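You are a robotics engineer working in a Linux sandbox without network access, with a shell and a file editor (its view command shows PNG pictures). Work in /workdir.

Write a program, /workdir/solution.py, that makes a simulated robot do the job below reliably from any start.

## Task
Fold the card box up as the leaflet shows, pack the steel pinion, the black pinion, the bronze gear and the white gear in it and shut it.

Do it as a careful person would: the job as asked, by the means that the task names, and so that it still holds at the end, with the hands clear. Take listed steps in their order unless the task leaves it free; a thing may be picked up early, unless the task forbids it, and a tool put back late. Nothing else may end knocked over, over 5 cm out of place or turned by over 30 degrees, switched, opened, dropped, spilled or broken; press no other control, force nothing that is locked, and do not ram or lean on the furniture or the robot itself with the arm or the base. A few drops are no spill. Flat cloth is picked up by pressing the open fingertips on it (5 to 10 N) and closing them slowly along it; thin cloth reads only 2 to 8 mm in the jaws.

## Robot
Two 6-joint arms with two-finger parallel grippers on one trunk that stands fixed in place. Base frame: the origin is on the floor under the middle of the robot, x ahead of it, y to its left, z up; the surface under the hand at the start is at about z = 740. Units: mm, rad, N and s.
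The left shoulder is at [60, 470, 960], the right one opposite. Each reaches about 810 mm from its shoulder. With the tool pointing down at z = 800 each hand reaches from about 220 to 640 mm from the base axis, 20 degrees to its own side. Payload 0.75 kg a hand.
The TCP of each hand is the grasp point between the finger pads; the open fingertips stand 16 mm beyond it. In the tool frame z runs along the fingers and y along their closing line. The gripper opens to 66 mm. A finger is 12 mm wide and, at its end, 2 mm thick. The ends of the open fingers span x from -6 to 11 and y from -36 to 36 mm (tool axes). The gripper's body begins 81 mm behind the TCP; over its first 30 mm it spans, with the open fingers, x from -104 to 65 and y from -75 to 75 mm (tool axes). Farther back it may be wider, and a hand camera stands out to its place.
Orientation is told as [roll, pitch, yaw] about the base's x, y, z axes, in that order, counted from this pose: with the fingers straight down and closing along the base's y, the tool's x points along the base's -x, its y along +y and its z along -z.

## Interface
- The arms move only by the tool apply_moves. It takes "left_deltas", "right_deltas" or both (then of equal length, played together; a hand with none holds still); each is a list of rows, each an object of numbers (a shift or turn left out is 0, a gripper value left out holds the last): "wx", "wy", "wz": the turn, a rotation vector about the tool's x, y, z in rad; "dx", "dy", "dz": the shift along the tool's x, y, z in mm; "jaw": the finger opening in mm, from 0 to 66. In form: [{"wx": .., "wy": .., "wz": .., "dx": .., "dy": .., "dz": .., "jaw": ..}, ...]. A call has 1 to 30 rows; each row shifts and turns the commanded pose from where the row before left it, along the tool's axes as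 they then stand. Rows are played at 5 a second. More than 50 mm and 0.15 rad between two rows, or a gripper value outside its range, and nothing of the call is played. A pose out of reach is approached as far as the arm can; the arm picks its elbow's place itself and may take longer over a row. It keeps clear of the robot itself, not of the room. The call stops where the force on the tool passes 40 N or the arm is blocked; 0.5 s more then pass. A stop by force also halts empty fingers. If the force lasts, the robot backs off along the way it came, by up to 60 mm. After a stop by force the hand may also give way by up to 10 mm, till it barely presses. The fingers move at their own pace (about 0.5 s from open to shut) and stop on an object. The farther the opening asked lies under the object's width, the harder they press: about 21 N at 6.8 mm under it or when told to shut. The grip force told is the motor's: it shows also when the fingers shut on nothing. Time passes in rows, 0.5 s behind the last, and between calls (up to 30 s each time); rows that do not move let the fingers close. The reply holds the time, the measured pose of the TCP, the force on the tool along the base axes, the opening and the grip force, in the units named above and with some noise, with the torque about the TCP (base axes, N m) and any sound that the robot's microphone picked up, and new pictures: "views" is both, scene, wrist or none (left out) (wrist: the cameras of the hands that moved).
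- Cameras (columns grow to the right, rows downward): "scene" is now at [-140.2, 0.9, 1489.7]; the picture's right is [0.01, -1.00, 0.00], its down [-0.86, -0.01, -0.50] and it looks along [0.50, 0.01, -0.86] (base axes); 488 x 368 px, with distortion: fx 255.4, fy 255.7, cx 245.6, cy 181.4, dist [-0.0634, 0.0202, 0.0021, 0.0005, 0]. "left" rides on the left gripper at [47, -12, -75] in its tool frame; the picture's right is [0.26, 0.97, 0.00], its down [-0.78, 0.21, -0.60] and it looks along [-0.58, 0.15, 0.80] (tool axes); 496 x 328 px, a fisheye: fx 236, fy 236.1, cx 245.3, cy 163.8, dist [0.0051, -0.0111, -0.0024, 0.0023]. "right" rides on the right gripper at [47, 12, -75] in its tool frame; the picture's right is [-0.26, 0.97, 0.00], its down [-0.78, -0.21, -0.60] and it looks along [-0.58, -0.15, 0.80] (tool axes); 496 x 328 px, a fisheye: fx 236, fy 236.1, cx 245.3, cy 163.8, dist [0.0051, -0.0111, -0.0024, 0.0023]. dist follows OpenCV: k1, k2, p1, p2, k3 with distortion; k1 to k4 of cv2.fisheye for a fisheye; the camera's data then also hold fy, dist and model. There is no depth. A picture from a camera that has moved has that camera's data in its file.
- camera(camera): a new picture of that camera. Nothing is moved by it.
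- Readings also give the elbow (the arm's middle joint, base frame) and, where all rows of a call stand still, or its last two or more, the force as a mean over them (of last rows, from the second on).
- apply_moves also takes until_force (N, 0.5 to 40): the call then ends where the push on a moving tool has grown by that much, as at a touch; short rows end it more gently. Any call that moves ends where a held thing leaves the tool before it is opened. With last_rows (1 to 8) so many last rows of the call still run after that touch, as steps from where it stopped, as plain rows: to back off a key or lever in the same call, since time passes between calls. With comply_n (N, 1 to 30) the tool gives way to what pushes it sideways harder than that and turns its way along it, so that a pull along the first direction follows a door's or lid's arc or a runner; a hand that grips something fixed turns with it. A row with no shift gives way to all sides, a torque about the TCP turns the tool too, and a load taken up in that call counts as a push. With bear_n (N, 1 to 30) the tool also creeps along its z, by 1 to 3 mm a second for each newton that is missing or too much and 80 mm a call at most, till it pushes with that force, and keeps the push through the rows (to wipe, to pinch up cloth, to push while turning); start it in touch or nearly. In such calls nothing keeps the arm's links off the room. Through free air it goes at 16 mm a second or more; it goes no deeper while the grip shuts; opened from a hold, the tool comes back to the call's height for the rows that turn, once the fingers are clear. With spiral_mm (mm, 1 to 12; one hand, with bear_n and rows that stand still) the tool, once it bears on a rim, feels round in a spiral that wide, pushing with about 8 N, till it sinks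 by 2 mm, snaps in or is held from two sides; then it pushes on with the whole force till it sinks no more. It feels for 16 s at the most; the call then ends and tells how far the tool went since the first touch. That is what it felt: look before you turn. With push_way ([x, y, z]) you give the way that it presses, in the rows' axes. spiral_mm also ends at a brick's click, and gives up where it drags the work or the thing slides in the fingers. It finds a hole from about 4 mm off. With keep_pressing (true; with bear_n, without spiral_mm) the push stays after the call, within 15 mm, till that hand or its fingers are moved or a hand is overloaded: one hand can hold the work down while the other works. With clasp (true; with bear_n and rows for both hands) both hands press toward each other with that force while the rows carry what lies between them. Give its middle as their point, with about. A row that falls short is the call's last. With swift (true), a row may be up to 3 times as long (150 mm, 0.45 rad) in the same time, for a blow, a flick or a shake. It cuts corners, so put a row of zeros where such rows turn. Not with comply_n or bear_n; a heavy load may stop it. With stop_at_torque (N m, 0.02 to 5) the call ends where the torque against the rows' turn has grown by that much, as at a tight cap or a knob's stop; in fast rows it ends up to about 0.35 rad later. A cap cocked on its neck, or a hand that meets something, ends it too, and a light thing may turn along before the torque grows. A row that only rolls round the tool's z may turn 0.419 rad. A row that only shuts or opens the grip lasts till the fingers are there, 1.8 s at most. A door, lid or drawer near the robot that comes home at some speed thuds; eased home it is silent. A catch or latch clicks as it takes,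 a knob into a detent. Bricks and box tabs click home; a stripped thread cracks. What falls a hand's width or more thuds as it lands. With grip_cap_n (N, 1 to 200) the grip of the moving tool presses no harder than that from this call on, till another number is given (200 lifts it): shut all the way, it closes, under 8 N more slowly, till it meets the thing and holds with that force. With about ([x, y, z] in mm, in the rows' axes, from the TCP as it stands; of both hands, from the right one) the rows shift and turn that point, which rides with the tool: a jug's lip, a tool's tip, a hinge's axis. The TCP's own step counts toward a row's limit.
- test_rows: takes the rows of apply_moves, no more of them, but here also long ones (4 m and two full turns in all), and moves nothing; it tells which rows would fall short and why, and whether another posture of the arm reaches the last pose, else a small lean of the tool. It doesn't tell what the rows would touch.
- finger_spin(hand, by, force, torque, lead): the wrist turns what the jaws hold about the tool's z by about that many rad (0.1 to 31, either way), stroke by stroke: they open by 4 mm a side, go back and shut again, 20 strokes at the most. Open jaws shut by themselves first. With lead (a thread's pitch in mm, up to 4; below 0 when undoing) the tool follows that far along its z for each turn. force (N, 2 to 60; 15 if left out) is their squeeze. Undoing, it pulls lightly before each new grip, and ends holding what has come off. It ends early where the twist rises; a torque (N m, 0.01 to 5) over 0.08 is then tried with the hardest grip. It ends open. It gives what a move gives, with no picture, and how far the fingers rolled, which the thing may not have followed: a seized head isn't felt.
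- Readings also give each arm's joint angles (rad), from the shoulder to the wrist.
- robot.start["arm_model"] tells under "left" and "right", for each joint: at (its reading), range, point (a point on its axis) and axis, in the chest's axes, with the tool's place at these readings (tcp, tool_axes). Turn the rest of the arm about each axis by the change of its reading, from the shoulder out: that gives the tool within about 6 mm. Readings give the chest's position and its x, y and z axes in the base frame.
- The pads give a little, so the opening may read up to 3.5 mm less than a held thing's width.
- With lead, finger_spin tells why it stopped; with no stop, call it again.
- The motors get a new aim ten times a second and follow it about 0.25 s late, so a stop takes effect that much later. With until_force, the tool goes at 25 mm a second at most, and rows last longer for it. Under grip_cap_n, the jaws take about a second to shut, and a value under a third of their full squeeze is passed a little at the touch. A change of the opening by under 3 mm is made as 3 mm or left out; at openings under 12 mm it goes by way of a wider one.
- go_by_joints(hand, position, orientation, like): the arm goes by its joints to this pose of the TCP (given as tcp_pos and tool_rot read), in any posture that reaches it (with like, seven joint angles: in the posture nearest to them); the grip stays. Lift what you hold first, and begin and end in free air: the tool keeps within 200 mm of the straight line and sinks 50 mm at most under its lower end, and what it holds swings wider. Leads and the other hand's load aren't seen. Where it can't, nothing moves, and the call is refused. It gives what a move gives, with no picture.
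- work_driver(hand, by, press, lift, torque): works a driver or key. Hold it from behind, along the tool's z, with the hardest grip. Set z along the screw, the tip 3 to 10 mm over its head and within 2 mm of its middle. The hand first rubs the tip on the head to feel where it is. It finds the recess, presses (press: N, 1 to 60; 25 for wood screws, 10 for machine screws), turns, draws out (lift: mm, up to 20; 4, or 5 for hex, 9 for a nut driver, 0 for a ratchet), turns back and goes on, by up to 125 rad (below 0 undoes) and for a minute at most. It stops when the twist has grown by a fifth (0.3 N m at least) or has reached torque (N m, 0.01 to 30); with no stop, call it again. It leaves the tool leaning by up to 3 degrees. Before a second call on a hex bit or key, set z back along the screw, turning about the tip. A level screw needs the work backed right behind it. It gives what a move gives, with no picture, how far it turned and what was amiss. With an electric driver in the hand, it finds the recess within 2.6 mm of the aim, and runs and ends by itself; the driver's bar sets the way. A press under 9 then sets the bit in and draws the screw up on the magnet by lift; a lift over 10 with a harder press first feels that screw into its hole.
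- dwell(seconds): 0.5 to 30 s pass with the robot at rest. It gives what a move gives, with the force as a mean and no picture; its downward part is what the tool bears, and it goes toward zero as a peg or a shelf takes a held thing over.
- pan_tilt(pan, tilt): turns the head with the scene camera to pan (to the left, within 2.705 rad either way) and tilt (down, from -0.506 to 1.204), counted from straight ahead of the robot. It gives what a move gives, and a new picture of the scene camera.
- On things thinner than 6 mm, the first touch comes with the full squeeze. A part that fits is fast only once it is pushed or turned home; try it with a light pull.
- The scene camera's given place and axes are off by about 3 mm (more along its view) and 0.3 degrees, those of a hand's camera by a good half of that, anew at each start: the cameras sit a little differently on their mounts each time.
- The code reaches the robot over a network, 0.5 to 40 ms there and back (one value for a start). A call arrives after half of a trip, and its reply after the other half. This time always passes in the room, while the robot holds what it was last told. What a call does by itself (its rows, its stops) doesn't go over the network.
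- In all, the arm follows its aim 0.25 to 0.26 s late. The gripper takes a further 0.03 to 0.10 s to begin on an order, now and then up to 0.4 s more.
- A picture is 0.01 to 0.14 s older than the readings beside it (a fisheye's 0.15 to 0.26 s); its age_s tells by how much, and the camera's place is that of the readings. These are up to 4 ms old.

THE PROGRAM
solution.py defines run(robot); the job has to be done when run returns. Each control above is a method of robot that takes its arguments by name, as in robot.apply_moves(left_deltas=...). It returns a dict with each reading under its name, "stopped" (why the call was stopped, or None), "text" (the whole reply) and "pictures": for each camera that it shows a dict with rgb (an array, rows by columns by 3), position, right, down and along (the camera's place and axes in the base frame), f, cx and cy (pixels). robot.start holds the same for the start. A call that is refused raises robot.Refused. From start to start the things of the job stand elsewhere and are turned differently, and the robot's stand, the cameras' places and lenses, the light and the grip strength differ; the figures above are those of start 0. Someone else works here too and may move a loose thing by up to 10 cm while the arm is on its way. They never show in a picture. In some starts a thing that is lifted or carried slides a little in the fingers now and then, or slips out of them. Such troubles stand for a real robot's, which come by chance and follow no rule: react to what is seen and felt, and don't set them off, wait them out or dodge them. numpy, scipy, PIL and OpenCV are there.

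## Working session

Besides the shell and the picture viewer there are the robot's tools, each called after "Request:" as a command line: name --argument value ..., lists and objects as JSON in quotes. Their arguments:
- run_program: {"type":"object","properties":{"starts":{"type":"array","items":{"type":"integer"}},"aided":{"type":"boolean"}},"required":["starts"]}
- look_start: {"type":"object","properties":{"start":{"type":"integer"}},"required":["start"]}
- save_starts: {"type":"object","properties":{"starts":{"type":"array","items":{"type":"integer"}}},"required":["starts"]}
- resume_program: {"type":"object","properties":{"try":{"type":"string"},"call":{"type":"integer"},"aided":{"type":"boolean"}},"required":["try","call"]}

Start 0 reads:
t: 0.0
left_tcp_pos: [364.8, 205.2, 1048.9]
left_tool_rot: [0.009, 0.007, 0.0]
left_ft_force: [0.4, -0.6, 1.7]
left_torque: [0.03, 0.07, -0.01]
left_opening: 66.0
left_grip_force: 0.0
left_joint angles: [0.716, 0.157, 0.0, 1.407, 0.0, 1.588, 0.714]
left_elbow: [140.0, 400.1, 1247.1]
right_tcp_pos: [344.3, -80.1, 1009.1]
right_tool_rot: [-0.009, 0.011, 0.003]
right_ft_force: [0.1, 0.8, -0.4]
right_torque: [0.03, 0.02, -0.02]
right_opening: 66.0
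right_grip_force: 0.0
right_joint angles: [0.939, 0.454, 0.0, 1.1, 0.005, 1.602, 0.935]
right_elbow: [169.0, -321.2, 1203.0]
chest position: [0.1, 0.0, 960.1]
chest axes: [[1.0, -0.0002, 0.0], [0.0002, 1.0, 0.0], [0.0, 0.0, 1.0]]
head pan, tilt: [0.014, 1.044]
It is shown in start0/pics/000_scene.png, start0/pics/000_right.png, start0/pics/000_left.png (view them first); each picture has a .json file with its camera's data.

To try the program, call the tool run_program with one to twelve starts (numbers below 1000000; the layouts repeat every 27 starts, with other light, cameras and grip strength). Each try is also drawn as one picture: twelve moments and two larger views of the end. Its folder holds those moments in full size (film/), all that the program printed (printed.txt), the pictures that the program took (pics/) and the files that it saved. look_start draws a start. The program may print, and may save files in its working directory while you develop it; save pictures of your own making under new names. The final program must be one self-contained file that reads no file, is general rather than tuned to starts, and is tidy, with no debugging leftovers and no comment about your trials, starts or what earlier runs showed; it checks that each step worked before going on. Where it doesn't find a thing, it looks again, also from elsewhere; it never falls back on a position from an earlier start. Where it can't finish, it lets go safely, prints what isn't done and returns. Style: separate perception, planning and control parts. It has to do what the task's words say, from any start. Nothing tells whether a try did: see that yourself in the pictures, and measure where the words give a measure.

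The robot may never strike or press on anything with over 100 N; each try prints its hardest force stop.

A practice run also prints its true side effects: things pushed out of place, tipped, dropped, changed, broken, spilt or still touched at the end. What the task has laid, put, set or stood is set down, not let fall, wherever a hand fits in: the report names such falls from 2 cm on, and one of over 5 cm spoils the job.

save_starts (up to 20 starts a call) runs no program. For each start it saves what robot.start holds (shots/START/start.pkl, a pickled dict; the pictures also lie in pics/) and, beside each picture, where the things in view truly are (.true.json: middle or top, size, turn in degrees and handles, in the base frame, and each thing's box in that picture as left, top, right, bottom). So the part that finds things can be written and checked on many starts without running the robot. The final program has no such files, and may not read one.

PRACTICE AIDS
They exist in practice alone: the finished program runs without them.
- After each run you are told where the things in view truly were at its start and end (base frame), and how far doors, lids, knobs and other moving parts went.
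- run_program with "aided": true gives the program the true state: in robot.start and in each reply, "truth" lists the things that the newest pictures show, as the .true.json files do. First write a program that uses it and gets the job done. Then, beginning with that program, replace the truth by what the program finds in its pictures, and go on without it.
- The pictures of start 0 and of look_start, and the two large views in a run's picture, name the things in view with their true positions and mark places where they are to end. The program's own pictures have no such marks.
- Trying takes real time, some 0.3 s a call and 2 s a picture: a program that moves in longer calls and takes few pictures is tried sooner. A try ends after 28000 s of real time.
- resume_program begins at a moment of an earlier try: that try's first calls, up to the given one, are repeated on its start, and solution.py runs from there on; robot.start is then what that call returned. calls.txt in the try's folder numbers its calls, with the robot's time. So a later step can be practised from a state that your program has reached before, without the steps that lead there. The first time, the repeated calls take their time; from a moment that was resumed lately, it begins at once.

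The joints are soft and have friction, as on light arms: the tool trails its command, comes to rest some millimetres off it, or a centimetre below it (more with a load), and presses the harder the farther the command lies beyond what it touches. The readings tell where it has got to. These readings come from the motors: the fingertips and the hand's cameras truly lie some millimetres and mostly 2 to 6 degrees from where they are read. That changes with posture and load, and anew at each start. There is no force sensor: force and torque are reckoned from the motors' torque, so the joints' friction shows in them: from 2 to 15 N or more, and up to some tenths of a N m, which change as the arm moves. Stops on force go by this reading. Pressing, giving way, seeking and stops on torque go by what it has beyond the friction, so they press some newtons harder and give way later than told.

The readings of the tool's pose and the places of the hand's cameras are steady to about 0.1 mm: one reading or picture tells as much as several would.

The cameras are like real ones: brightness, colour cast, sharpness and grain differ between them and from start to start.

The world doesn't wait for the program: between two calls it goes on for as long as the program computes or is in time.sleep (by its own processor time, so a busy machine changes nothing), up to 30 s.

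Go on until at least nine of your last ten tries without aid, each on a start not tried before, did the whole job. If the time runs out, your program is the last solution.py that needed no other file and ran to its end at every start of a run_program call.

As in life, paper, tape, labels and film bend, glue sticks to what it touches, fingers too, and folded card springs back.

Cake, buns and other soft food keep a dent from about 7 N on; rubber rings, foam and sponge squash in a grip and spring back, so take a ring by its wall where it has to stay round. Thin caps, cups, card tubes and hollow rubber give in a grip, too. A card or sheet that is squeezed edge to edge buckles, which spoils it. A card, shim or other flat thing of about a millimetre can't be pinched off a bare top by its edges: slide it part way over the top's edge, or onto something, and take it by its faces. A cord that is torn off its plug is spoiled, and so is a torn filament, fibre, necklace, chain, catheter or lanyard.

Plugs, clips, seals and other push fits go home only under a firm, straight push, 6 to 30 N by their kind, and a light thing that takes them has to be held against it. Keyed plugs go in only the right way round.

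```bash
cd /workdir; ls -laR . | head -50; cat start0/pics/*.json; nproc; free -g; python3 -V; pip list 2>/dev/null
```

```text
.:
total 16
drwxr-xr-x  4 agent agent 4096 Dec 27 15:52 .
drwxr-xr-x 22 root  root  4096 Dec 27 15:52 ..
drwxr-xr-x  2 agent agent 4096 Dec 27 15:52 pics
drwxr-xr-x  3 agent agent 4096 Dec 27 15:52 start0

./pics:
total 8
drwxr-xr-x 2 agent agent 4096 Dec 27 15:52 .
drwxr-xr-x 4 agent agent 4096 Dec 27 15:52 ..

./start0:
total 12
drwxr-xr-x 3 agent agent 4096 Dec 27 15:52 .
drwxr-xr-x 4 agent agent 4096 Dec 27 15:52 ..
drwxr-xr-x 2 agent agent 4096 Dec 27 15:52 pics

./start0/pics:
total 736
drwxr-xr-x 2 agent agent   4096 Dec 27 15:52 .
drwxr-xr-x 3 agent agent   4096 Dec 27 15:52 ..
-rw-r--r-- 1 agent agent    273 Jan  1  1970 000_left.json
-rw-r--r-- 1 agent agent 259873 Jan  1  1970 000_left.png
-rw-r--r-- 1 agent agent    275 Jan  1  1970 000_right.json
-rw-r--r-- 1 agent agent 224557 Jan  1  1970 000_right.png
-rw-r--r-- 1 agent agent    273 Jan  1  1970 000_scene.json
-rw-r--r-- 1 agent agent 244567 Jan  1  1970 000_scene.png
{"position": [317.7, 191.5, 1125.2], "right": [-0.2544, 0.9671, 0.0101], "down": [0.7808, 0.1992, 0.5922], "along": [0.5707, 0.1587, -0.8058], "f": 236.0, "cx": 245.3, "cy": 163.8, "fy": 236.1, "dist": [0.0051, -0.0111, -0.0024, 0.0023], "model": "fisheye", "age_s": 0.183}{"position": [297.7, -66.9, 1084.5], "right": [0.2534, 0.9673, -0.0104], "down": [0.7829, -0.1988, 0.5895], "along": [0.5682, -0.1576, -0.8077], "f": 236.0, "cx": 245.3, "cy": 163.8, "fy": 236.1, "dist": [0.0051, -0.0111, -0.0024, 0.0023], "model": "fisheye", "age_s": 0.196}{"position": [-140.2, 0.9, 1489.7], "right": [0.0132, -0.9999, 0.0], "down": [-0.8645, -0.0114, -0.5025], "along": [0.5025, 0.0066, -0.8646], "f": 255.4, "cx": 245.6, "cy": 181.4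, "fy": 255.7, "dist": [-0.0634, 0.0202, 0.0021, 0.0005, 0], "model": "radial", "age_s": 0.021}2
               total        used        free      shared  buff/cache   available
Mem:               3           0           3           0           0           3
Swap:              0           0           0
Python 3.13.15
```

View /workdir/start0/pics/000_scene.png

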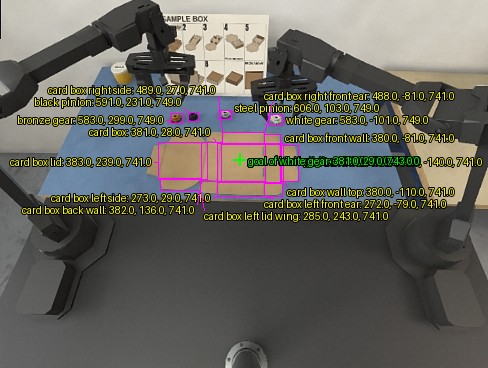

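View /workdir/start0/pics/000_right.png

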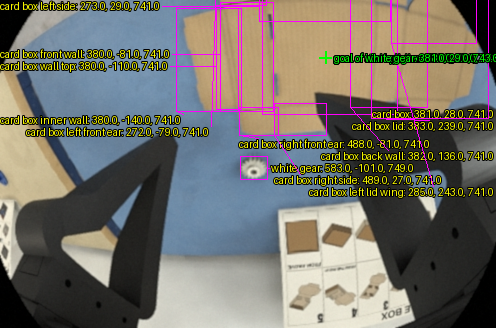

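View /workdir/start0/pics/000_left.png

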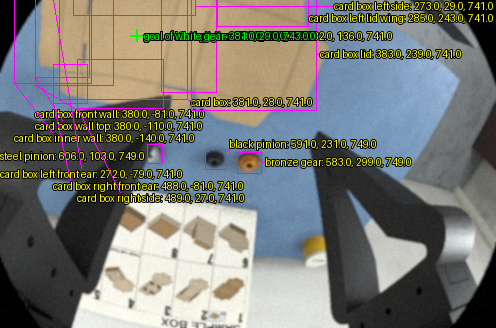

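Request:
save_starts --starts '[0,1,2,3,4,5,6,7,8,9,10,11,12,13,14,15,16,17,18,19]'

```text
shots/0: start.pkl, pics/000_scene.true.json, pics/000_right.true.json, pics/000_left.true.json
shots/1: start.pkl, pics/000_scene.true.json, pics/000_right.true.json, pics/000_left.true.json
shots/2: start.pkl, pics/000_scene.true.json, pics/000_right.true.json, pics/000_left.true.json
shots/3: start.pkl, pics/000_scene.true.json, pics/000_right.true.json, pics/000_left.true.json
shots/4: start.pkl, pics/000_scene.true.json, pics/000_right.true.json, pics/000_left.true.json
shots/5: start.pkl, pics/000_scene.true.json, pics/000_right.true.json, pics/000_left.true.json
shots/6: start.pkl, pics/000_scene.true.json, pics/000_right.true.json, pics/000_left.true.json
shots/7: start.pkl, pics/000_scene.true.json, pics/000_right.true.json, pics/000_left.true.json
shots/8: start.pkl, pics/000_scene.true.json, pics/000_right.true.json, pics/000_left.true.json
shots/9: start.pkl, pics/000_scene.true.json, pics/000_right.true.json, pics/000_left.true.json
shots/10: start.pkl, pics/000_scene.true.json, pics/000_right.true.json, pics/000_left.true.json
shots/11: start.pkl, pics/000_scene.true.json, pics/000_right.true.json, pics/000_left.true.json
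shots/12: start.pkl, pics/000_scene.true.json, pics/000_right.true.json, pics/000_left.true.json
shots/13: start.pkl, pics/000_scene.true.json, pics/000_right.true.json, pics/000_left.true.json
shots/14: start.pkl, pics/000_scene.true.json, pics/000_right.true.json, pics/000_left.true.json
shots/15: start.pkl, pics/000_scene.true.json, pics/000_right.true.json, pics/000_left.true.json
shots/16: start.pkl, pics/000_scene.true.json, pics/000_right.true.json, pics/000_left.true.json
shots/17: start.pkl, pics/000_scene.true.json, pics/000_right.true.json, pics/000_left.true.json
shots/18: start.pkl, pics/000_scene.true.json, pics/000_right.true.json, pics/000_left.true.json
shots/19: start.pkl, pics/000_scene.true.json, pics/000_right.true.json, pics/000_left.true.json
```

Request:
save_starts --starts '[20,21,22,23,24,25,26]'

```text
shots/20: start.pkl, pics/000_scene.true.json, pics/000_right.true.json, pics/000_left.true.json
shots/21: start.pkl, pics/000_scene.true.json, pics/000_right.true.json, pics/000_left.true.json
shots/22: start.pkl, pics/000_scene.true.json, pics/000_right.true.json, pics/000_left.true.json
shots/23: start.pkl, pics/000_scene.true.json, pics/000_right.true.json, pics/000_left.true.json
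shots/24: start.pkl, pics/000_scene.true.json, pics/000_right.true.json, pics/000_left.true.json
shots/25: start.pkl, pics/000_scene.true.json, pics/000_right.true.json, pics/000_left.true.json
shots/26: start.pkl, pics/000_scene.true.json, pics/000_right.true.json, pics/000_left.true.json
```

```bash
cd /workdir; ls -R shots/0; cat shots/0/pics/000_scene.true.json; python3 -c "
import pickle
s=pickle.load(open('shots/0/start.pkl','rb'))
for k,v in s.items():
    if k=='pictures':
        for c,p in v.items(): print(c,{a:(b if a!='rgb' else b.shape) for a,b in p.items()})
    else: print(k,':',v)
"; python3 -c "
import numpy, scipy, cv2, PIL; print(numpy.__version__, scipy.__version__, cv2.__version__, PIL.__version__)
try:
    import matplotlib; print(matplotlib.__version__)
except Exception as e: print(e)
"
```

```text
shots/0:
pics
start.pkl

shots/0/pics:
000_left.json
000_left.png
000_left.true.json
000_right.json
000_right.png
000_right.true.json
000_scene.json
000_scene.png
000_scene.true.json
{"time_s": 0.0, "things": [{"name": "card box", "centre": [381.0, 28.0, 741.0], "size": [163.0, 163.0, 3.0], "yaw": 0.0, "tilt": 0, "foot_top_z": [740.0, 743.0], "box": [217, 143, 265, 182]}, {"name": "steel pinion", "centre": [606.0, 103.0, 749.0], "size": [44.0, 44.0, 19.0], "yaw": -39.0, "tilt": 0, "foot_top_z": [740.0, 759.0], "box": [219, 110, 231, 119]}, {"name": "card box inside", "top": [381.0, 29.0, 743.0], "size": [136.0, 126.0], "yaw": 0.0}, {"name": "black pinion", "centre": [591.0, 231.0, 749.0], "size": [39.0, 39.0, 19.0], "yaw": 88.0, "tilt": 0, "foot_top_z": [740.0, 759.0], "box": [188, 112, 198, 121]}, {"name": "bronze gear", "centre": [583.0, 299.0, 749.0], "size": [47.0, 47.0, 19.0], "yaw": -73.0, "tilt": 0, "foot_top_z": [740.0, 759.0], "box": [170, 113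, 182, 123]}, {"name": "white gear", "centre": [583.0, -101.0, 749.0], "size": [49.0, 49.0, 19.0], "yaw": 9.0, "tilt": 0, "foot_top_z": [740.0, 759.0], "box": [269, 114, 282, 125]}, {"name": "card box front wall", "centre": [380.0, -81.0, 741.0], "moves": "turns", "axis": [-1.0, 0.01, 0.0], "pivot": [381.0, -54.0, 741.0], "now": -0.0, "shut_open": [90.0, 0.0], "box": [265, 143, 281, 183]}, {"name": "card box wall top", "centre": [380.0, -110.0, 741.0], "moves": "turns", "axis": [-1.0, 0.01, 0.0], "pivot": [380.0, -107.0, 741.0], "now": -0.0, "shut_open": [90.0, 0.0], "box": [280, 145, 283, 181]}, {"name": "card box inner wall", "centre": [380.0, -140.0, 741.0], "handles": [[380.0, -158.0, 741.0]], "moves": "turns", "axis": [-1.0, 0.01, 0.0], "pivot": [380.0, -114.0, 741.0], "now": -0.0, "shut_open": [90.0, 0.0], "box": [281, 145, 298, 181]}, {"name": "card box left front ear", "centre": [272.0, -79.0, 741.0], "handles": [[283.0, -102.0, 741.0]], "moves": "turns", "axis": [-1.0, 0.01, 0.0], "pivot": [272.0, -50.0, 741.0], "now": -0.0, "shut_open": [90.0, 0.0], "box": [264, 182, 282, 196]}, {"name": "card box left side", "centre": [273.0, 29.0, 741.0], "moves": "turns", "axis": [0.01, 1.0, 0.0], "pivot": [300.0, 28.0, 741.0], "now": -0.0, "shut_open": [90.0, 0.0], "box": [217, 181, 264, 196]}, {"name": "card box right front ear", "centre": [488.0, -81.0, 741.0], "handles": [[484.0, -103.0, 741.0]], "moves": "turns", "axis": [-1.0, 0.01, 0.0], "pivot": [489.0, -51.0, 741.0], "now": -0.0, "shut_open": [90.0, 0.0], "box": [264, 134, 280, 144]}, {"name": "card box lid", "centre": [383.0, 239.0, 741.0], "moves": "turns", "axis": [1.0, -0.01, 0.0], "pivot": [382.0, 162.0, 741.0], "now": 0.0, "shut_open": [90.0, 0.0], "box": [158, 142, 207, 179]}, {"name": "card box back wall", "centre":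 [382.0, 136.0, 741.0], "moves": "turns", "axis": [1.0, -0.01, 0.0], "pivot": [382.0, 109.0, 741.0], "now": -0.0, "shut_open": [90.0, 0.0], "box": [201, 142, 221, 181]}, {"name": "card box right side", "centre": [489.0, 27.0, 741.0], "moves": "turns", "axis": [-0.01, -1.0, 0.0], "pivot": [463.0, 27.0, 741.0], "now": -0.0, "shut_open": [90.0, 0.0], "box": [222, 132, 264, 144]}, {"name": "card box left lid wing", "centre": [285.0, 243.0, 741.0], "handles": [[269.0, 256.0, 741.0]], "moves": "turns", "axis": [0.01, 1.0, 0.0], "pivot": [306.0, 240.0, 741.0], "now": 0.0, "shut_open": [90.0, 0.0], "box": [160, 178, 200, 190]}]}stopped : None
text : t: 0.0
left_tcp_pos: [364.8, 205.2, 1048.9]
left_tool_rot: [0.009, 0.007, 0.0]
left_ft_force: [0.4, -0.6, 1.7]
left_torque: [0.03, 0.07, -0.01]
left_opening: 66.0
left_grip_force: 0.0
left_joint angles: [0.716, 0.157, 0.0, 1.407, 0.0, 1.588, 0.714]
left_elbow: [140.0, 400.1, 1247.1]
right_tcp_pos: [344.3, -80.1, 1009.1]
right_tool_rot: [-0.009, 0.011, 0.003]
right_ft_force: [0.1, 0.8, -0.4]
right_torque: [0.03, 0.02, -0.02]
right_opening: 66.0
right_grip_force: 0.0
right_joint angles: [0.939, 0.454, 0.0, 1.1, 0.005, 1.602, 0.935]
right_elbow: [169.0, -321.2, 1203.0]
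chest position: [0.1, 0.0, 960.1]
chest axes: [[1.0, -0.0002, 0.0], [0.0002, 1.0, 0.0], [0.0, 0.0, 1.0]]
head pan, tilt: [0.014, 1.044]
t : 0.0
left_tcp_pos : [364.8, 205.2, 1048.9]
left_tool_rot : [0.009, 0.007, 0.0]
left_ft_force : [0.4, -0.6, 1.7]
left_torque : [0.03, 0.07, -0.01]
left_opening : 66.0
left_grip_force : 0.0
left_joint angles : [0.716, 0.157, 0.0, 1.407, 0.0, 1.588, 0.714]
left_elbow : [140.0, 400.1, 1247.1]
right_tcp_pos : [344.3, -80.1, 1009.1]
right_tool_rot : [-0.009, 0.011, 0.003]
right_ft_force : [0.1, 0.8, -0.4]
right_torque : [0.03, 0.02, -0.02]
right_opening : 66.0
right_grip_force : 0.0
right_joint angles : [0.939, 0.454, 0.0, 1.1, 0.005, 1.602, 0.935]
right_elbow : [169.0, -321.2, 1203.0]
chest position : [0.1, 0.0, 960.1]
chest axes : [[1.0, -0.0002, 0.0], [0.0002, 1.0, 0.0], [0.0, 0.0, 1.0]]
head pan, tilt : [0.014, 1.044]
scene {'position': array([-1.4020e+02,  9.0000e-01,  1.4897e+03]), 'right': array([ 0.0132, -0.9999,  0.    ]), 'down': array([-0.8645, -0.0114, -0.5025]), 'along': array([ 0.5025,  0.0066, -0.8646]), 'f': 255.4, 'cx': 245.6, 'cy': 181.4, 'fy': 255.7, 'dist': array([-0.0634,  0.0202,  0.0021,  0.0005,  0.    ]), 'model': 'radial', 'age_s': 0.021, 'rgb': (368, 488, 3)}
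right {'position': array([ 297.7,  -66.9, 1084.5]), 'right': array([ 0.2534,  0.9673, -0.0104]), 'down': array([ 0.7829, -0.1988,  0.5895]), 'along': array([ 0.5682, -0.1576, -0.8077]), 'f': 236.0, 'cx': 245.3, 'cy': 163.8, 'fy': 236.1, 'dist': array([ 0.0051, -0.0111, -0.0024,  0.0023]), 'model': 'fisheye', 'age_s': 0.196, 'rgb': (328, 496, 3)}
left {'position': array([ 317.7,  191.5, 1125.2]), 'right': array([-0.2544,  0.9671,  0.0101]), 'down': array([0.7808, 0.1992, 0.5922]), 'along': array([ 0.5707,  0.1587, -0.8058]), 'f': 236.0, 'cx': 245.3, 'cy': 163.8, 'fy': 236.1, 'dist': array([ 0.0051, -0.0111, -0.0024,  0.0023]), 'model': 'fisheye', 'age_s': 0.183, 'rgb': (328, 496, 3)}
arm_model : {'left': {'at': [0.71576, 0.15778, 0.0, 1.40743, -0.0007, 1.58825, 0.71419], 'range': [[-3.05433, 3.05433], [-1.81514, 1.22173], [0.0, 0.0], [0.03491, 3.10669], [-3.05433, 3.05433], [-1.8326, 2.19911], [-3.05433, 3.05433]], 'point': [[60.0, 470.0, -48.0], [60.0, 470.0, 0.0], [60.0, 470.0, 0.0], [140.0, 400.5, 286.9], [290.9, 269.3, 288.0], [366.3, 203.6, 288.6], [365.5, 204.5, 183.9]], 'axis': [[0.0, 0.0, -1.0], [0.6562, 0.7546, 0.0], [0.0, 0.0, 0.0], [0.6562, 0.7546, 0.0], [-0.7546, 0.6561, -0.0056], [0.6562, 0.7546, 0.0007], [0.0085, -0.0084, 0.9999]], 'slides': [False, False, False, False, False, False, False], 'tcp': [364.7, 205.3, 88.9], 'tool_axes': [[-1.0, 0.0007, 0.0077], [0.0007, 1.0, 0.0084], [-0.0077, 0.0084, -0.9999]]}, 'right': {'at': [0.93916, 0.45413, 0.0, 1.09886, 0.00454, 1.60186, 0.93497], 'range': [[-3.05433, 3.05433], [-1.81514, 1.22173], [0.0, 0.0], [0.03491, 3.10669], [-3.05433, 3.05433], [-1.8326, 2.19911], [-3.05433, 3.05433]], 'point': [[60.0, -470.0, -48.1], [60.0, -470.0, 0.0], [60.0, -470.0, 0.0], [169.3, -320.6, 243.5], [287.4, -159.2, 247.0], [346.4,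 -78.5, 248.8], [345.2, -79.3, 144.1]], 'axis': [[0.0, 0.0, 1.0], [-0.8071, 0.5904, 0.0], [0.0, 0.0, 0.0], [-0.8071, 0.5904, 0.0], [0.5903, 0.807, 0.0178], [-0.8071, 0.5904, 0.0046], [-0.0115, -0.0079, -0.9999]], 'slides': [False, False, False, False, False, False, False], 'tcp': [344.2, -80.1, 49.1], 'tool_axes': [[-0.9999, -0.0036, 0.0107], [-0.0037, 1.0, -0.0079], [-0.0107, -0.0079, -0.9999]]}}
2.3.5 1.16.1 4.12.0 12.3.0
No module named 'matplotlib'
```

```bash
cd /workdir; mkdir -p tmp; cat > tools_up.py <<'E'
import sys, cv2
# usage: up.py in out scale [x0 y0 x1 y1]
im=cv2.imread(sys.argv[1]); s=float(sys.argv[3])
if len(sys.argv)>4:
    x0,y0,x1,y1=map(int,sys.argv[4:8]); im=im[y0:y1,x0:x1]
cv2.imwrite(sys.argv[2],cv2.resize(im,None,fx=s,fy=s,interpolation=cv2.INTER_CUBIC))
E
python3 tools_up.py shots/0/pics/000_scene.png tmp/a.png 5 120 0 360 230
python3 tools_up.py shots/0/pics/000_right.png tmp/b.png 3
python3 - <<'E'
import cv2, numpy as np
ims=[cv2.imread(f'shots/{i}/pics/000_scene.png')[0:260,60:430] for i in range(27)]
ims.append(ims[0]*0)
for k in range(2):
    sub=ims[k*16:(k+1)*16]
    while len(sub)%4: sub.append(ims[0]*0)
    cv2.imwrite(f'tmp/all{k}.png',np.vstack([np.hstack(sub[r*4:r*4+4]) for r in range(len(sub)//4)]))
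E
python3 - <<'E'
import json
for i in range(27):
    T=json.load(open(f'/workdir/shots/{i}/pics/000_scene.true.json'))['things']
    d={t['name']:t for t in T}
    print(i,d['card box']['centre'],d['card box']['size'],d['card box']['yaw'],[ (n[:3],d[n]['centre'][:2],d[n]['size'][0],d[n]['size'][2]) for n in ['steel pinion','black pinion','bronze gear','white gear'] if n in d], [n for n in d if not n.startswith('card') and 'gear' not in n and 'pinion' not in n])
E
```

```text
0 [381.0, 28.0, 741.0] [163.0, 163.0, 3.0] 0.0 [('ste', [606.0, 103.0], 44.0, 19.0), ('bla', [591.0, 231.0], 39.0, 19.0), ('bro', [583.0, 299.0], 47.0, 19.0), ('whi', [583.0, -101.0], 49.0, 19.0)] []
1 [321.0, 70.0, 741.0] [163.0, 163.0, 3.0] 18.0 [('ste', [481.0, 185.0], 44.0, 19.0), ('bla', [557.0, 154.0], 39.0, 19.0), ('bro', [533.0, 44.0], 47.0, 19.0), ('whi', [500.0, -116.0], 49.0, 19.0)] []
2 [268.0, 33.0, 741.0] [163.0, 163.0, 3.0] 21.0 [('ste', [494.0, 300.0], 44.0, 19.0), ('bla', [488.0, 176.0], 39.0, 19.0), ('bro', [506.0, 25.0], 47.0, 19.0), ('whi', [505.0, -100.0], 49.0, 19.0)] []
3 [270.0, 21.0, 741.0] [163.0, 163.0, 3.0] -7.0 [('ste', [547.0, 135.0], 44.0, 19.0), ('bla', [518.0, 214.0], 39.0, 19.0), ('bro', [522.0, 19.0], 47.0, 19.0), ('whi', [442.0, -157.0], 49.0, 19.0)] []
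4 [314.0, -128.0, 741.0] [163.0, 163.0, 3.0] -4.0 [('ste', [552.0, 177.0], 44.0, 19.0), ('bla', [550.0, 8.0], 39.0, 19.0), ('bro', [575.0, -92.0], 47.0, 19.0), ('whi', [495.0, -227.0], 49.0, 19.0)] []
5 [311.0, -100.0, 741.0] [163.0, 163.0, 3.0] -23.0 [('ste', [533.0, 129.0], 44.0, 19.0), ('bla', [576.0, -1.0], 39.0, 19.0), ('bro', [578.0, -96.0], 47.0, 19.0), ('whi', [574.0, -184.0], 49.0, 19.0)] []
6 [307.0, -44.0, 741.0] [163.0, 163.0, 3.0] 30.0 [('ste', [496.0, 213.0], 44.0, 19.0), ('bla', [531.0, 133.0], 39.0, 19.0), ('bro', [532.0, 0.0], 47.0, 19.0), ('whi', [533.0, -75.0], 49.0, 19.0)] []
7 [332.0, -46.0, 741.0] [163.0, 163.0, 3.0] 11.0 [('ste', [472.0, 158.0], 44.0, 19.0), ('bla', [499.0, 48.0], 39.0, 19.0), ('bro', [491.0, -34.0], 47.0, 19.0), ('whi', [495.0, -233.0], 49.0, 19.0)] []
8 [297.0, -62.0, 741.0] [163.0, 163.0, 3.0] 2.0 [('ste', [549.0, 44.0], 44.0, 19.0), ('bla', [475.0, 0.0], 39.0, 19.0), ('bro', [437.0, -300.0], 47.0, 19.0), ('whi', [511.0, -140.0], 49.0, 19.0)] []
9 [289.0, -8.0, 741.0] [163.0, 163.0, 3.0] -29.0 [('ste', [546.0, 78.0], 44.0, 19.0), ('bla', [517.0, 230.0], 39.0, 19.0), ('bro', [504.0, -19.0], 47.0, 19.0), ('whi', [500.0, -100.0], 49.0, 19.0)] []
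10 [328.0, 145.0, 741.0] [163.0, 163.0, 3.0] -11.0 [('ste', [531.0, 211.0], 44.0, 19.0), ('bla', [523.0, 341.0], 39.0, 19.0), ('bro', [571.0, 60.0], 47.0, 19.0), ('whi', [567.0, -117.0], 49.0, 19.0)] []
11 [342.0, -103.0, 741.0] [163.0, 163.0, 3.0] 9.0 [('ste', [508.0, 215.0], 44.0, 19.0), ('bla', [473.0, 148.0], 39.0, 19.0), ('bro', [500.0, -1.0], 47.0, 19.0), ('whi', [521.0, -77.0], 49.0, 19.0)] []
12 [315.0, 109.0, 741.0] [163.0, 163.0, 3.0] 16.0 [('ste', [520.0, 81.0], 44.0, 19.0), ('bla', [536.0, 279.0], 39.0, 19.0), ('bro', [506.0, -2.0], 47.0, 19.0), ('whi', [462.0, -153.0], 49.0, 19.0)] []
13 [368.0, -177.0, 741.0] [163.0, 163.0, 3.0] 14.0 [('ste', [568.0, 171.0], 44.0, 19.0), ('bla', [603.0, 52.0], 39.0, 19.0), ('bro', [583.0, -49.0], 47.0, 19.0), ('whi', [568.0, -163.0], 49.0, 19.0)] []
14 [350.0, -101.0, 741.0] [163.0, 163.0, 3.0] 4.0 [('ste', [574.0, 145.0], 44.0, 19.0), ('bla', [527.0, 24.0], 39.0, 19.0), ('bro', [590.0, -94.0], 47.0, 19.0), ('whi', [546.0, -251.0], 49.0, 19.0)] []
15 [310.0, -11.0, 741.0] [163.0, 163.0, 3.0] 6.0 [('ste', [533.0, 94.0], 44.0, 19.0), ('bla', [562.0, 16.0], 39.0, 19.0), ('bro', [582.0, -62.0], 47.0, 19.0), ('whi', [530.0, -166.0], 49.0, 19.0)] []
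16 [328.0, 12.0, 741.0] [163.0, 163.0, 3.0] 15.0 [('ste', [513.0, 221.0], 44.0, 19.0), ('bla', [554.0, 144.0], 39.0, 19.0), ('bro', [547.0, 25.0], 47.0, 19.0), ('whi', [550.0, -78.0], 49.0, 19.0)] []
17 [316.0, 78.0, 741.0] [163.0, 163.0, 3.0] 33.0 [('ste', [522.0, 225.0], 44.0, 19.0), ('bla', [506.0, 82.0], 39.0, 19.0), ('bro', [513.0, -49.0], 47.0, 19.0), ('whi', [538.0, -154.0], 49.0, 19.0)] []
18 [269.0, -22.0, 741.0] [163.0, 163.0, 3.0] -17.0 [('ste', [494.0, -222.0], 44.0, 19.0), ('bla', [507.0, 32.0], 39.0, 19.0), ('bro', [487.0, 114.0], 47.0, 19.0), ('whi', [456.0, -102.0], 49.0, 19.0)] []
19 [330.0, -117.0, 741.0] [163.0, 163.0, 3.0] -16.0 [('ste', [518.0, 217.0], 44.0, 19.0), ('bla', [549.0, 77.0], 39.0, 19.0), ('bro', [551.0, -3.0], 47.0, 19.0), ('whi', [529.0, -175.0], 49.0, 19.0)] []
20 [339.0, -81.0, 741.0] [163.0, 163.0, 3.0] 1.0 [('ste', [497.0, 198.0], 44.0, 19.0), ('bla', [498.0, 93.0], 39.0, 19.0), ('bro', [505.0, -22.0], 47.0, 19.0), ('whi', [534.0, -116.0], 49.0, 19.0)] []
21 [327.0, -9.0, 741.0] [163.0, 163.0, 3.0] -27.0 [('ste', [569.0, 97.0], 44.0, 19.0), ('bla', [557.0, 198.0], 39.0, 19.0), ('bro', [545.0, -72.0], 47.0, 19.0), ('whi', [556.0, -229.0], 49.0, 19.0)] []
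22 [321.0, -93.0, 741.0] [163.0, 163.0, 3.0] -1.0 [('ste', [515.0, 148.0], 44.0, 19.0), ('bla', [507.0, 51.0], 39.0, 19.0), ('bro', [513.0, -46.0], 47.0, 19.0), ('whi', [531.0, -189.0], 49.0, 19.0)] []
23 [347.0, 82.0, 741.0] [163.0, 163.0, 3.0] -25.0 [('ste', [577.0, 219.0], 44.0, 19.0), ('bla', [565.0, 126.0], 39.0, 19.0), ('bro', [545.0, 36.0], 47.0, 19.0), ('whi', [567.0, -104.0], 49.0, 19.0)] []
24 [358.0, -7.0, 741.0] [163.0, 163.0, 3.0] 32.0 [('ste', [533.0, 53.0], 44.0, 19.0), ('bla', [582.0, -14.0], 39.0, 19.0), ('bro', [559.0, -129.0], 47.0, 19.0), ('whi', [465.0, -240.0], 49.0, 19.0)] []
25 [289.0, 119.0, 741.0] [163.0, 163.0, 3.0] 26.0 [('ste', [481.0, 212.0], 44.0, 19.0), ('bla', [546.0, 91.0], 39.0, 19.0), ('bro', [511.0, -30.0], 47.0, 19.0), ('whi', [518.0, -120.0], 49.0, 19.0)] []
26 [275.0, -37.0, 741.0] [163.0, 163.0, 3.0] -11.0 [('ste', [520.0, -26.0], 44.0, 19.0), ('bla', [537.0, 107.0], 39.0, 19.0), ('bro', [515.0, -134.0], 47.0, 19.0), ('whi', [425.0, -266.0], 49.0, 19.0)] []
```

View /workdir/tmp/a.png

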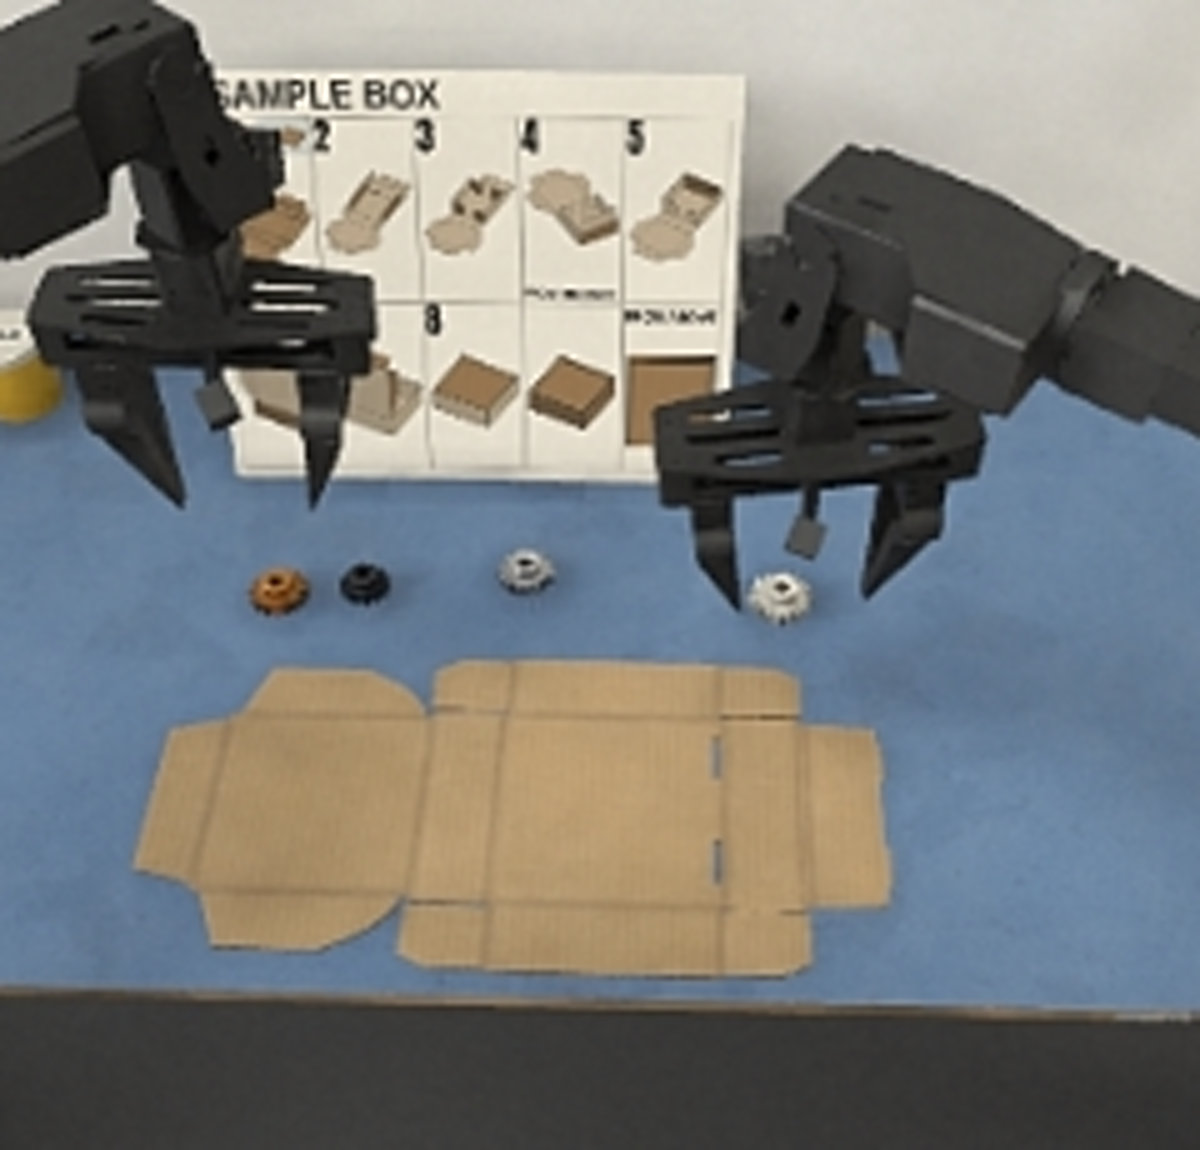

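View /workdir/tmp/all0.png

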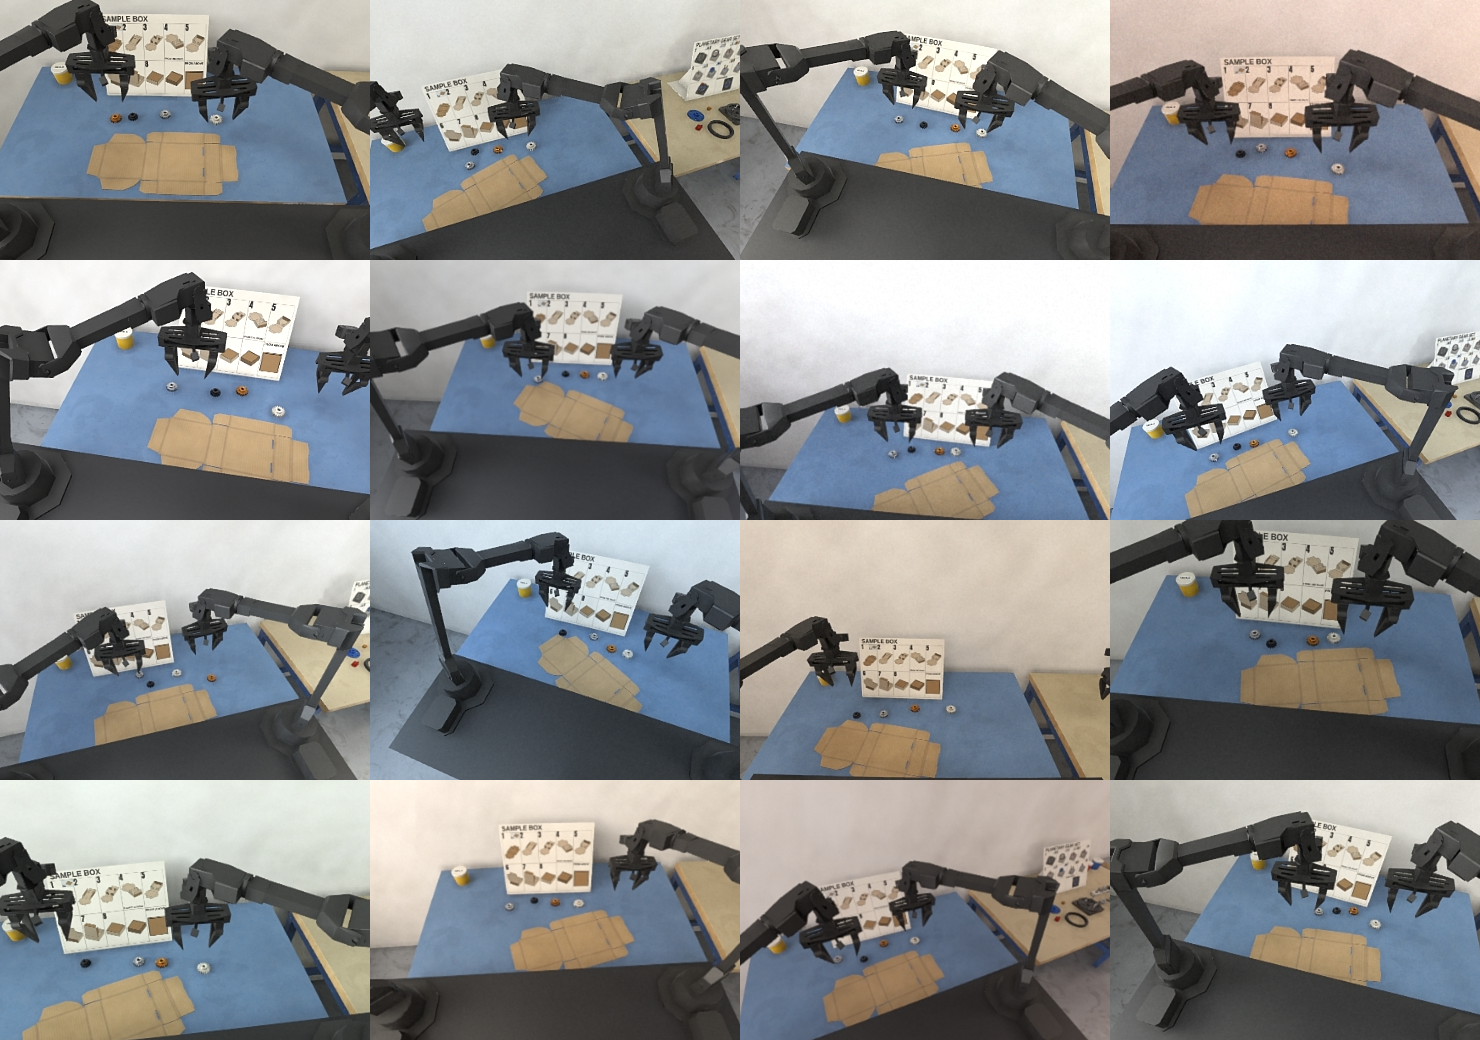

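View /workdir/tmp/all1.png

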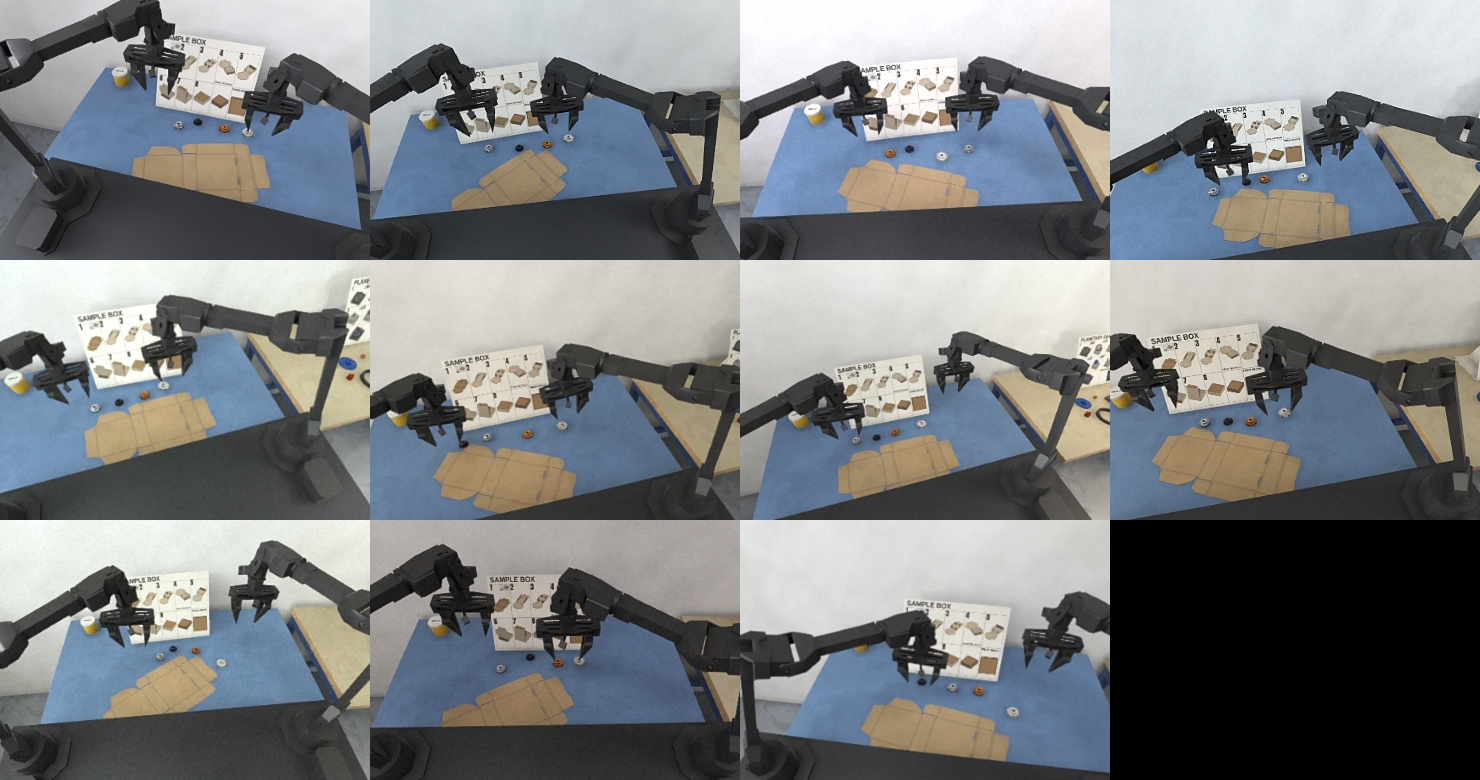

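```bash
cd /workdir; mkdir -p dev; cat > dev/base0.py <<'E'
import numpy as np, cv2, pickle, json
from scipy.spatial.transform import Rotation as Rot
np.set_printoptions(precision=2, suppress=True, linewidth=200)
R0 = np.diag([-1.0, 1.0, -1.0])
def rpy(r, p, y): return Rot.from_euler('xyz', [r, p, y]).as_matrix() @ R0
def rv(v): return Rot.from_rotvec(v).as_matrix()
class Bot:
    def __init__(s, robot):
        s.r = robot; s.last = robot.start; s.cmd = {}
        s.log=[]
        for h in ('left', 'right'): s.cmd[h] = s.pose(h)
    def pose(s, h):
        return np.array(s.last[h + '_tcp_pos'], float), rpy(*s.last[h + '_tool_rot'])
    def rows(s, h, p, R, step=40., rstep=0.14, n=None):
        p0, Ra = s.cmd[h]
        w = Rot.from_matrix(Ra.T @ R).as_rotvec()
        n = n or max(1, int(np.ceil(max(np.linalg.norm(p - p0) / step, np.linalg.norm(w) / rstep))))
        out = []
        for i in range(n):
            d = (Ra @ rv(w * i / n)).T @ (p - p0) / n
            out.append(dict(dx=d[0], dy=d[1], dz=d[2], wx=w[0] / n, wy=w[1] / n, wz=w[2] / n))
        return out
    def move(s, h, p, R=None, jaw=None, step=40., rstep=0.14, **kw):
        p = np.array(p, float); R = s.cmd[h][1] if R is None else R
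        rows = s.rows(h, p, R, step, rstep)
        if jaw is not None:
            for r in rows: r['jaw'] = jaw
        for i in range(0, len(rows), 30):
            k = dict(kw)
            if i + 30 < len(rows): k.pop('views', None)
            s.last = s.r.apply_moves(**{h + '_deltas': rows[i:i + 30]}, **k)
            if s.last['stopped']: break
        s.cmd[h] = (p, R)
        if s.last['stopped']:
            print('STOP', s.last['stopped']); s.cmd[h] = s.pose(h)
        q, Q = s.pose(h)
        print(h, 'goal', p, 'err', q - p, 'rot err', np.degrees(Rot.from_matrix(Q @ R.T).as_rotvec()), 'F', s.last[h + '_ft_force'], 't', s.last['t'])
        return s.last
    def cam(s, c):
        r = s.r.camera(camera=c)
        s.log.append(r)
        return r
E
cat > dev/e1.py <<'E'
def run(robot):
    b = Bot(robot)
    print(robot.start.keys())
    b.move('left', [350, 380, 1000], rpy(0, 0, 0))
    b.move('right', [350, -300, 1000], rpy(0, 0, 0))
    r=b.cam('scene'); print(r['text']); print(r.keys())
    for p, pit in (([560, 20, 960], -0.6), ([620, -30, 930], -0.6), ([620, -30, 860], -0.6)):
        b.move('right', p, rpy(0, pit, 0.2))
        b.cam('right')
    b.move('right', [350, -300, 1000], rpy(0, 0, 0))
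    for p, pit in (([560, 180, 960], -0.6), ([620, 160, 930], -0.6), ([620, 160, 860], -0.6)):
        b.move('left', p, rpy(0, pit, -0.2))
        b.cam('left')
    for p in ([330, 230, 950], [330, 100, 950],[330, 230, 850]):
        b.move('left', p, rpy(0, 0.4, 0))
        b.cam('left')
    b.move('left', [350, 380, 1000], rpy(0, 0, 0))
    for p in ([330, 0, 950], [330, -50, 850]):
        b.move('right', p, rpy(0, 0.4, 0))
        b.cam('right')
    r = b.move('right', [330, -50, 850], jaw=0); print(r['text'])
    b.cam('right')
    pickle.dump(b.log, open('log.pkl', 'wb'))
E
cat dev/base0.py dev/e1.py > solution.py
```

```text
(no output)
```

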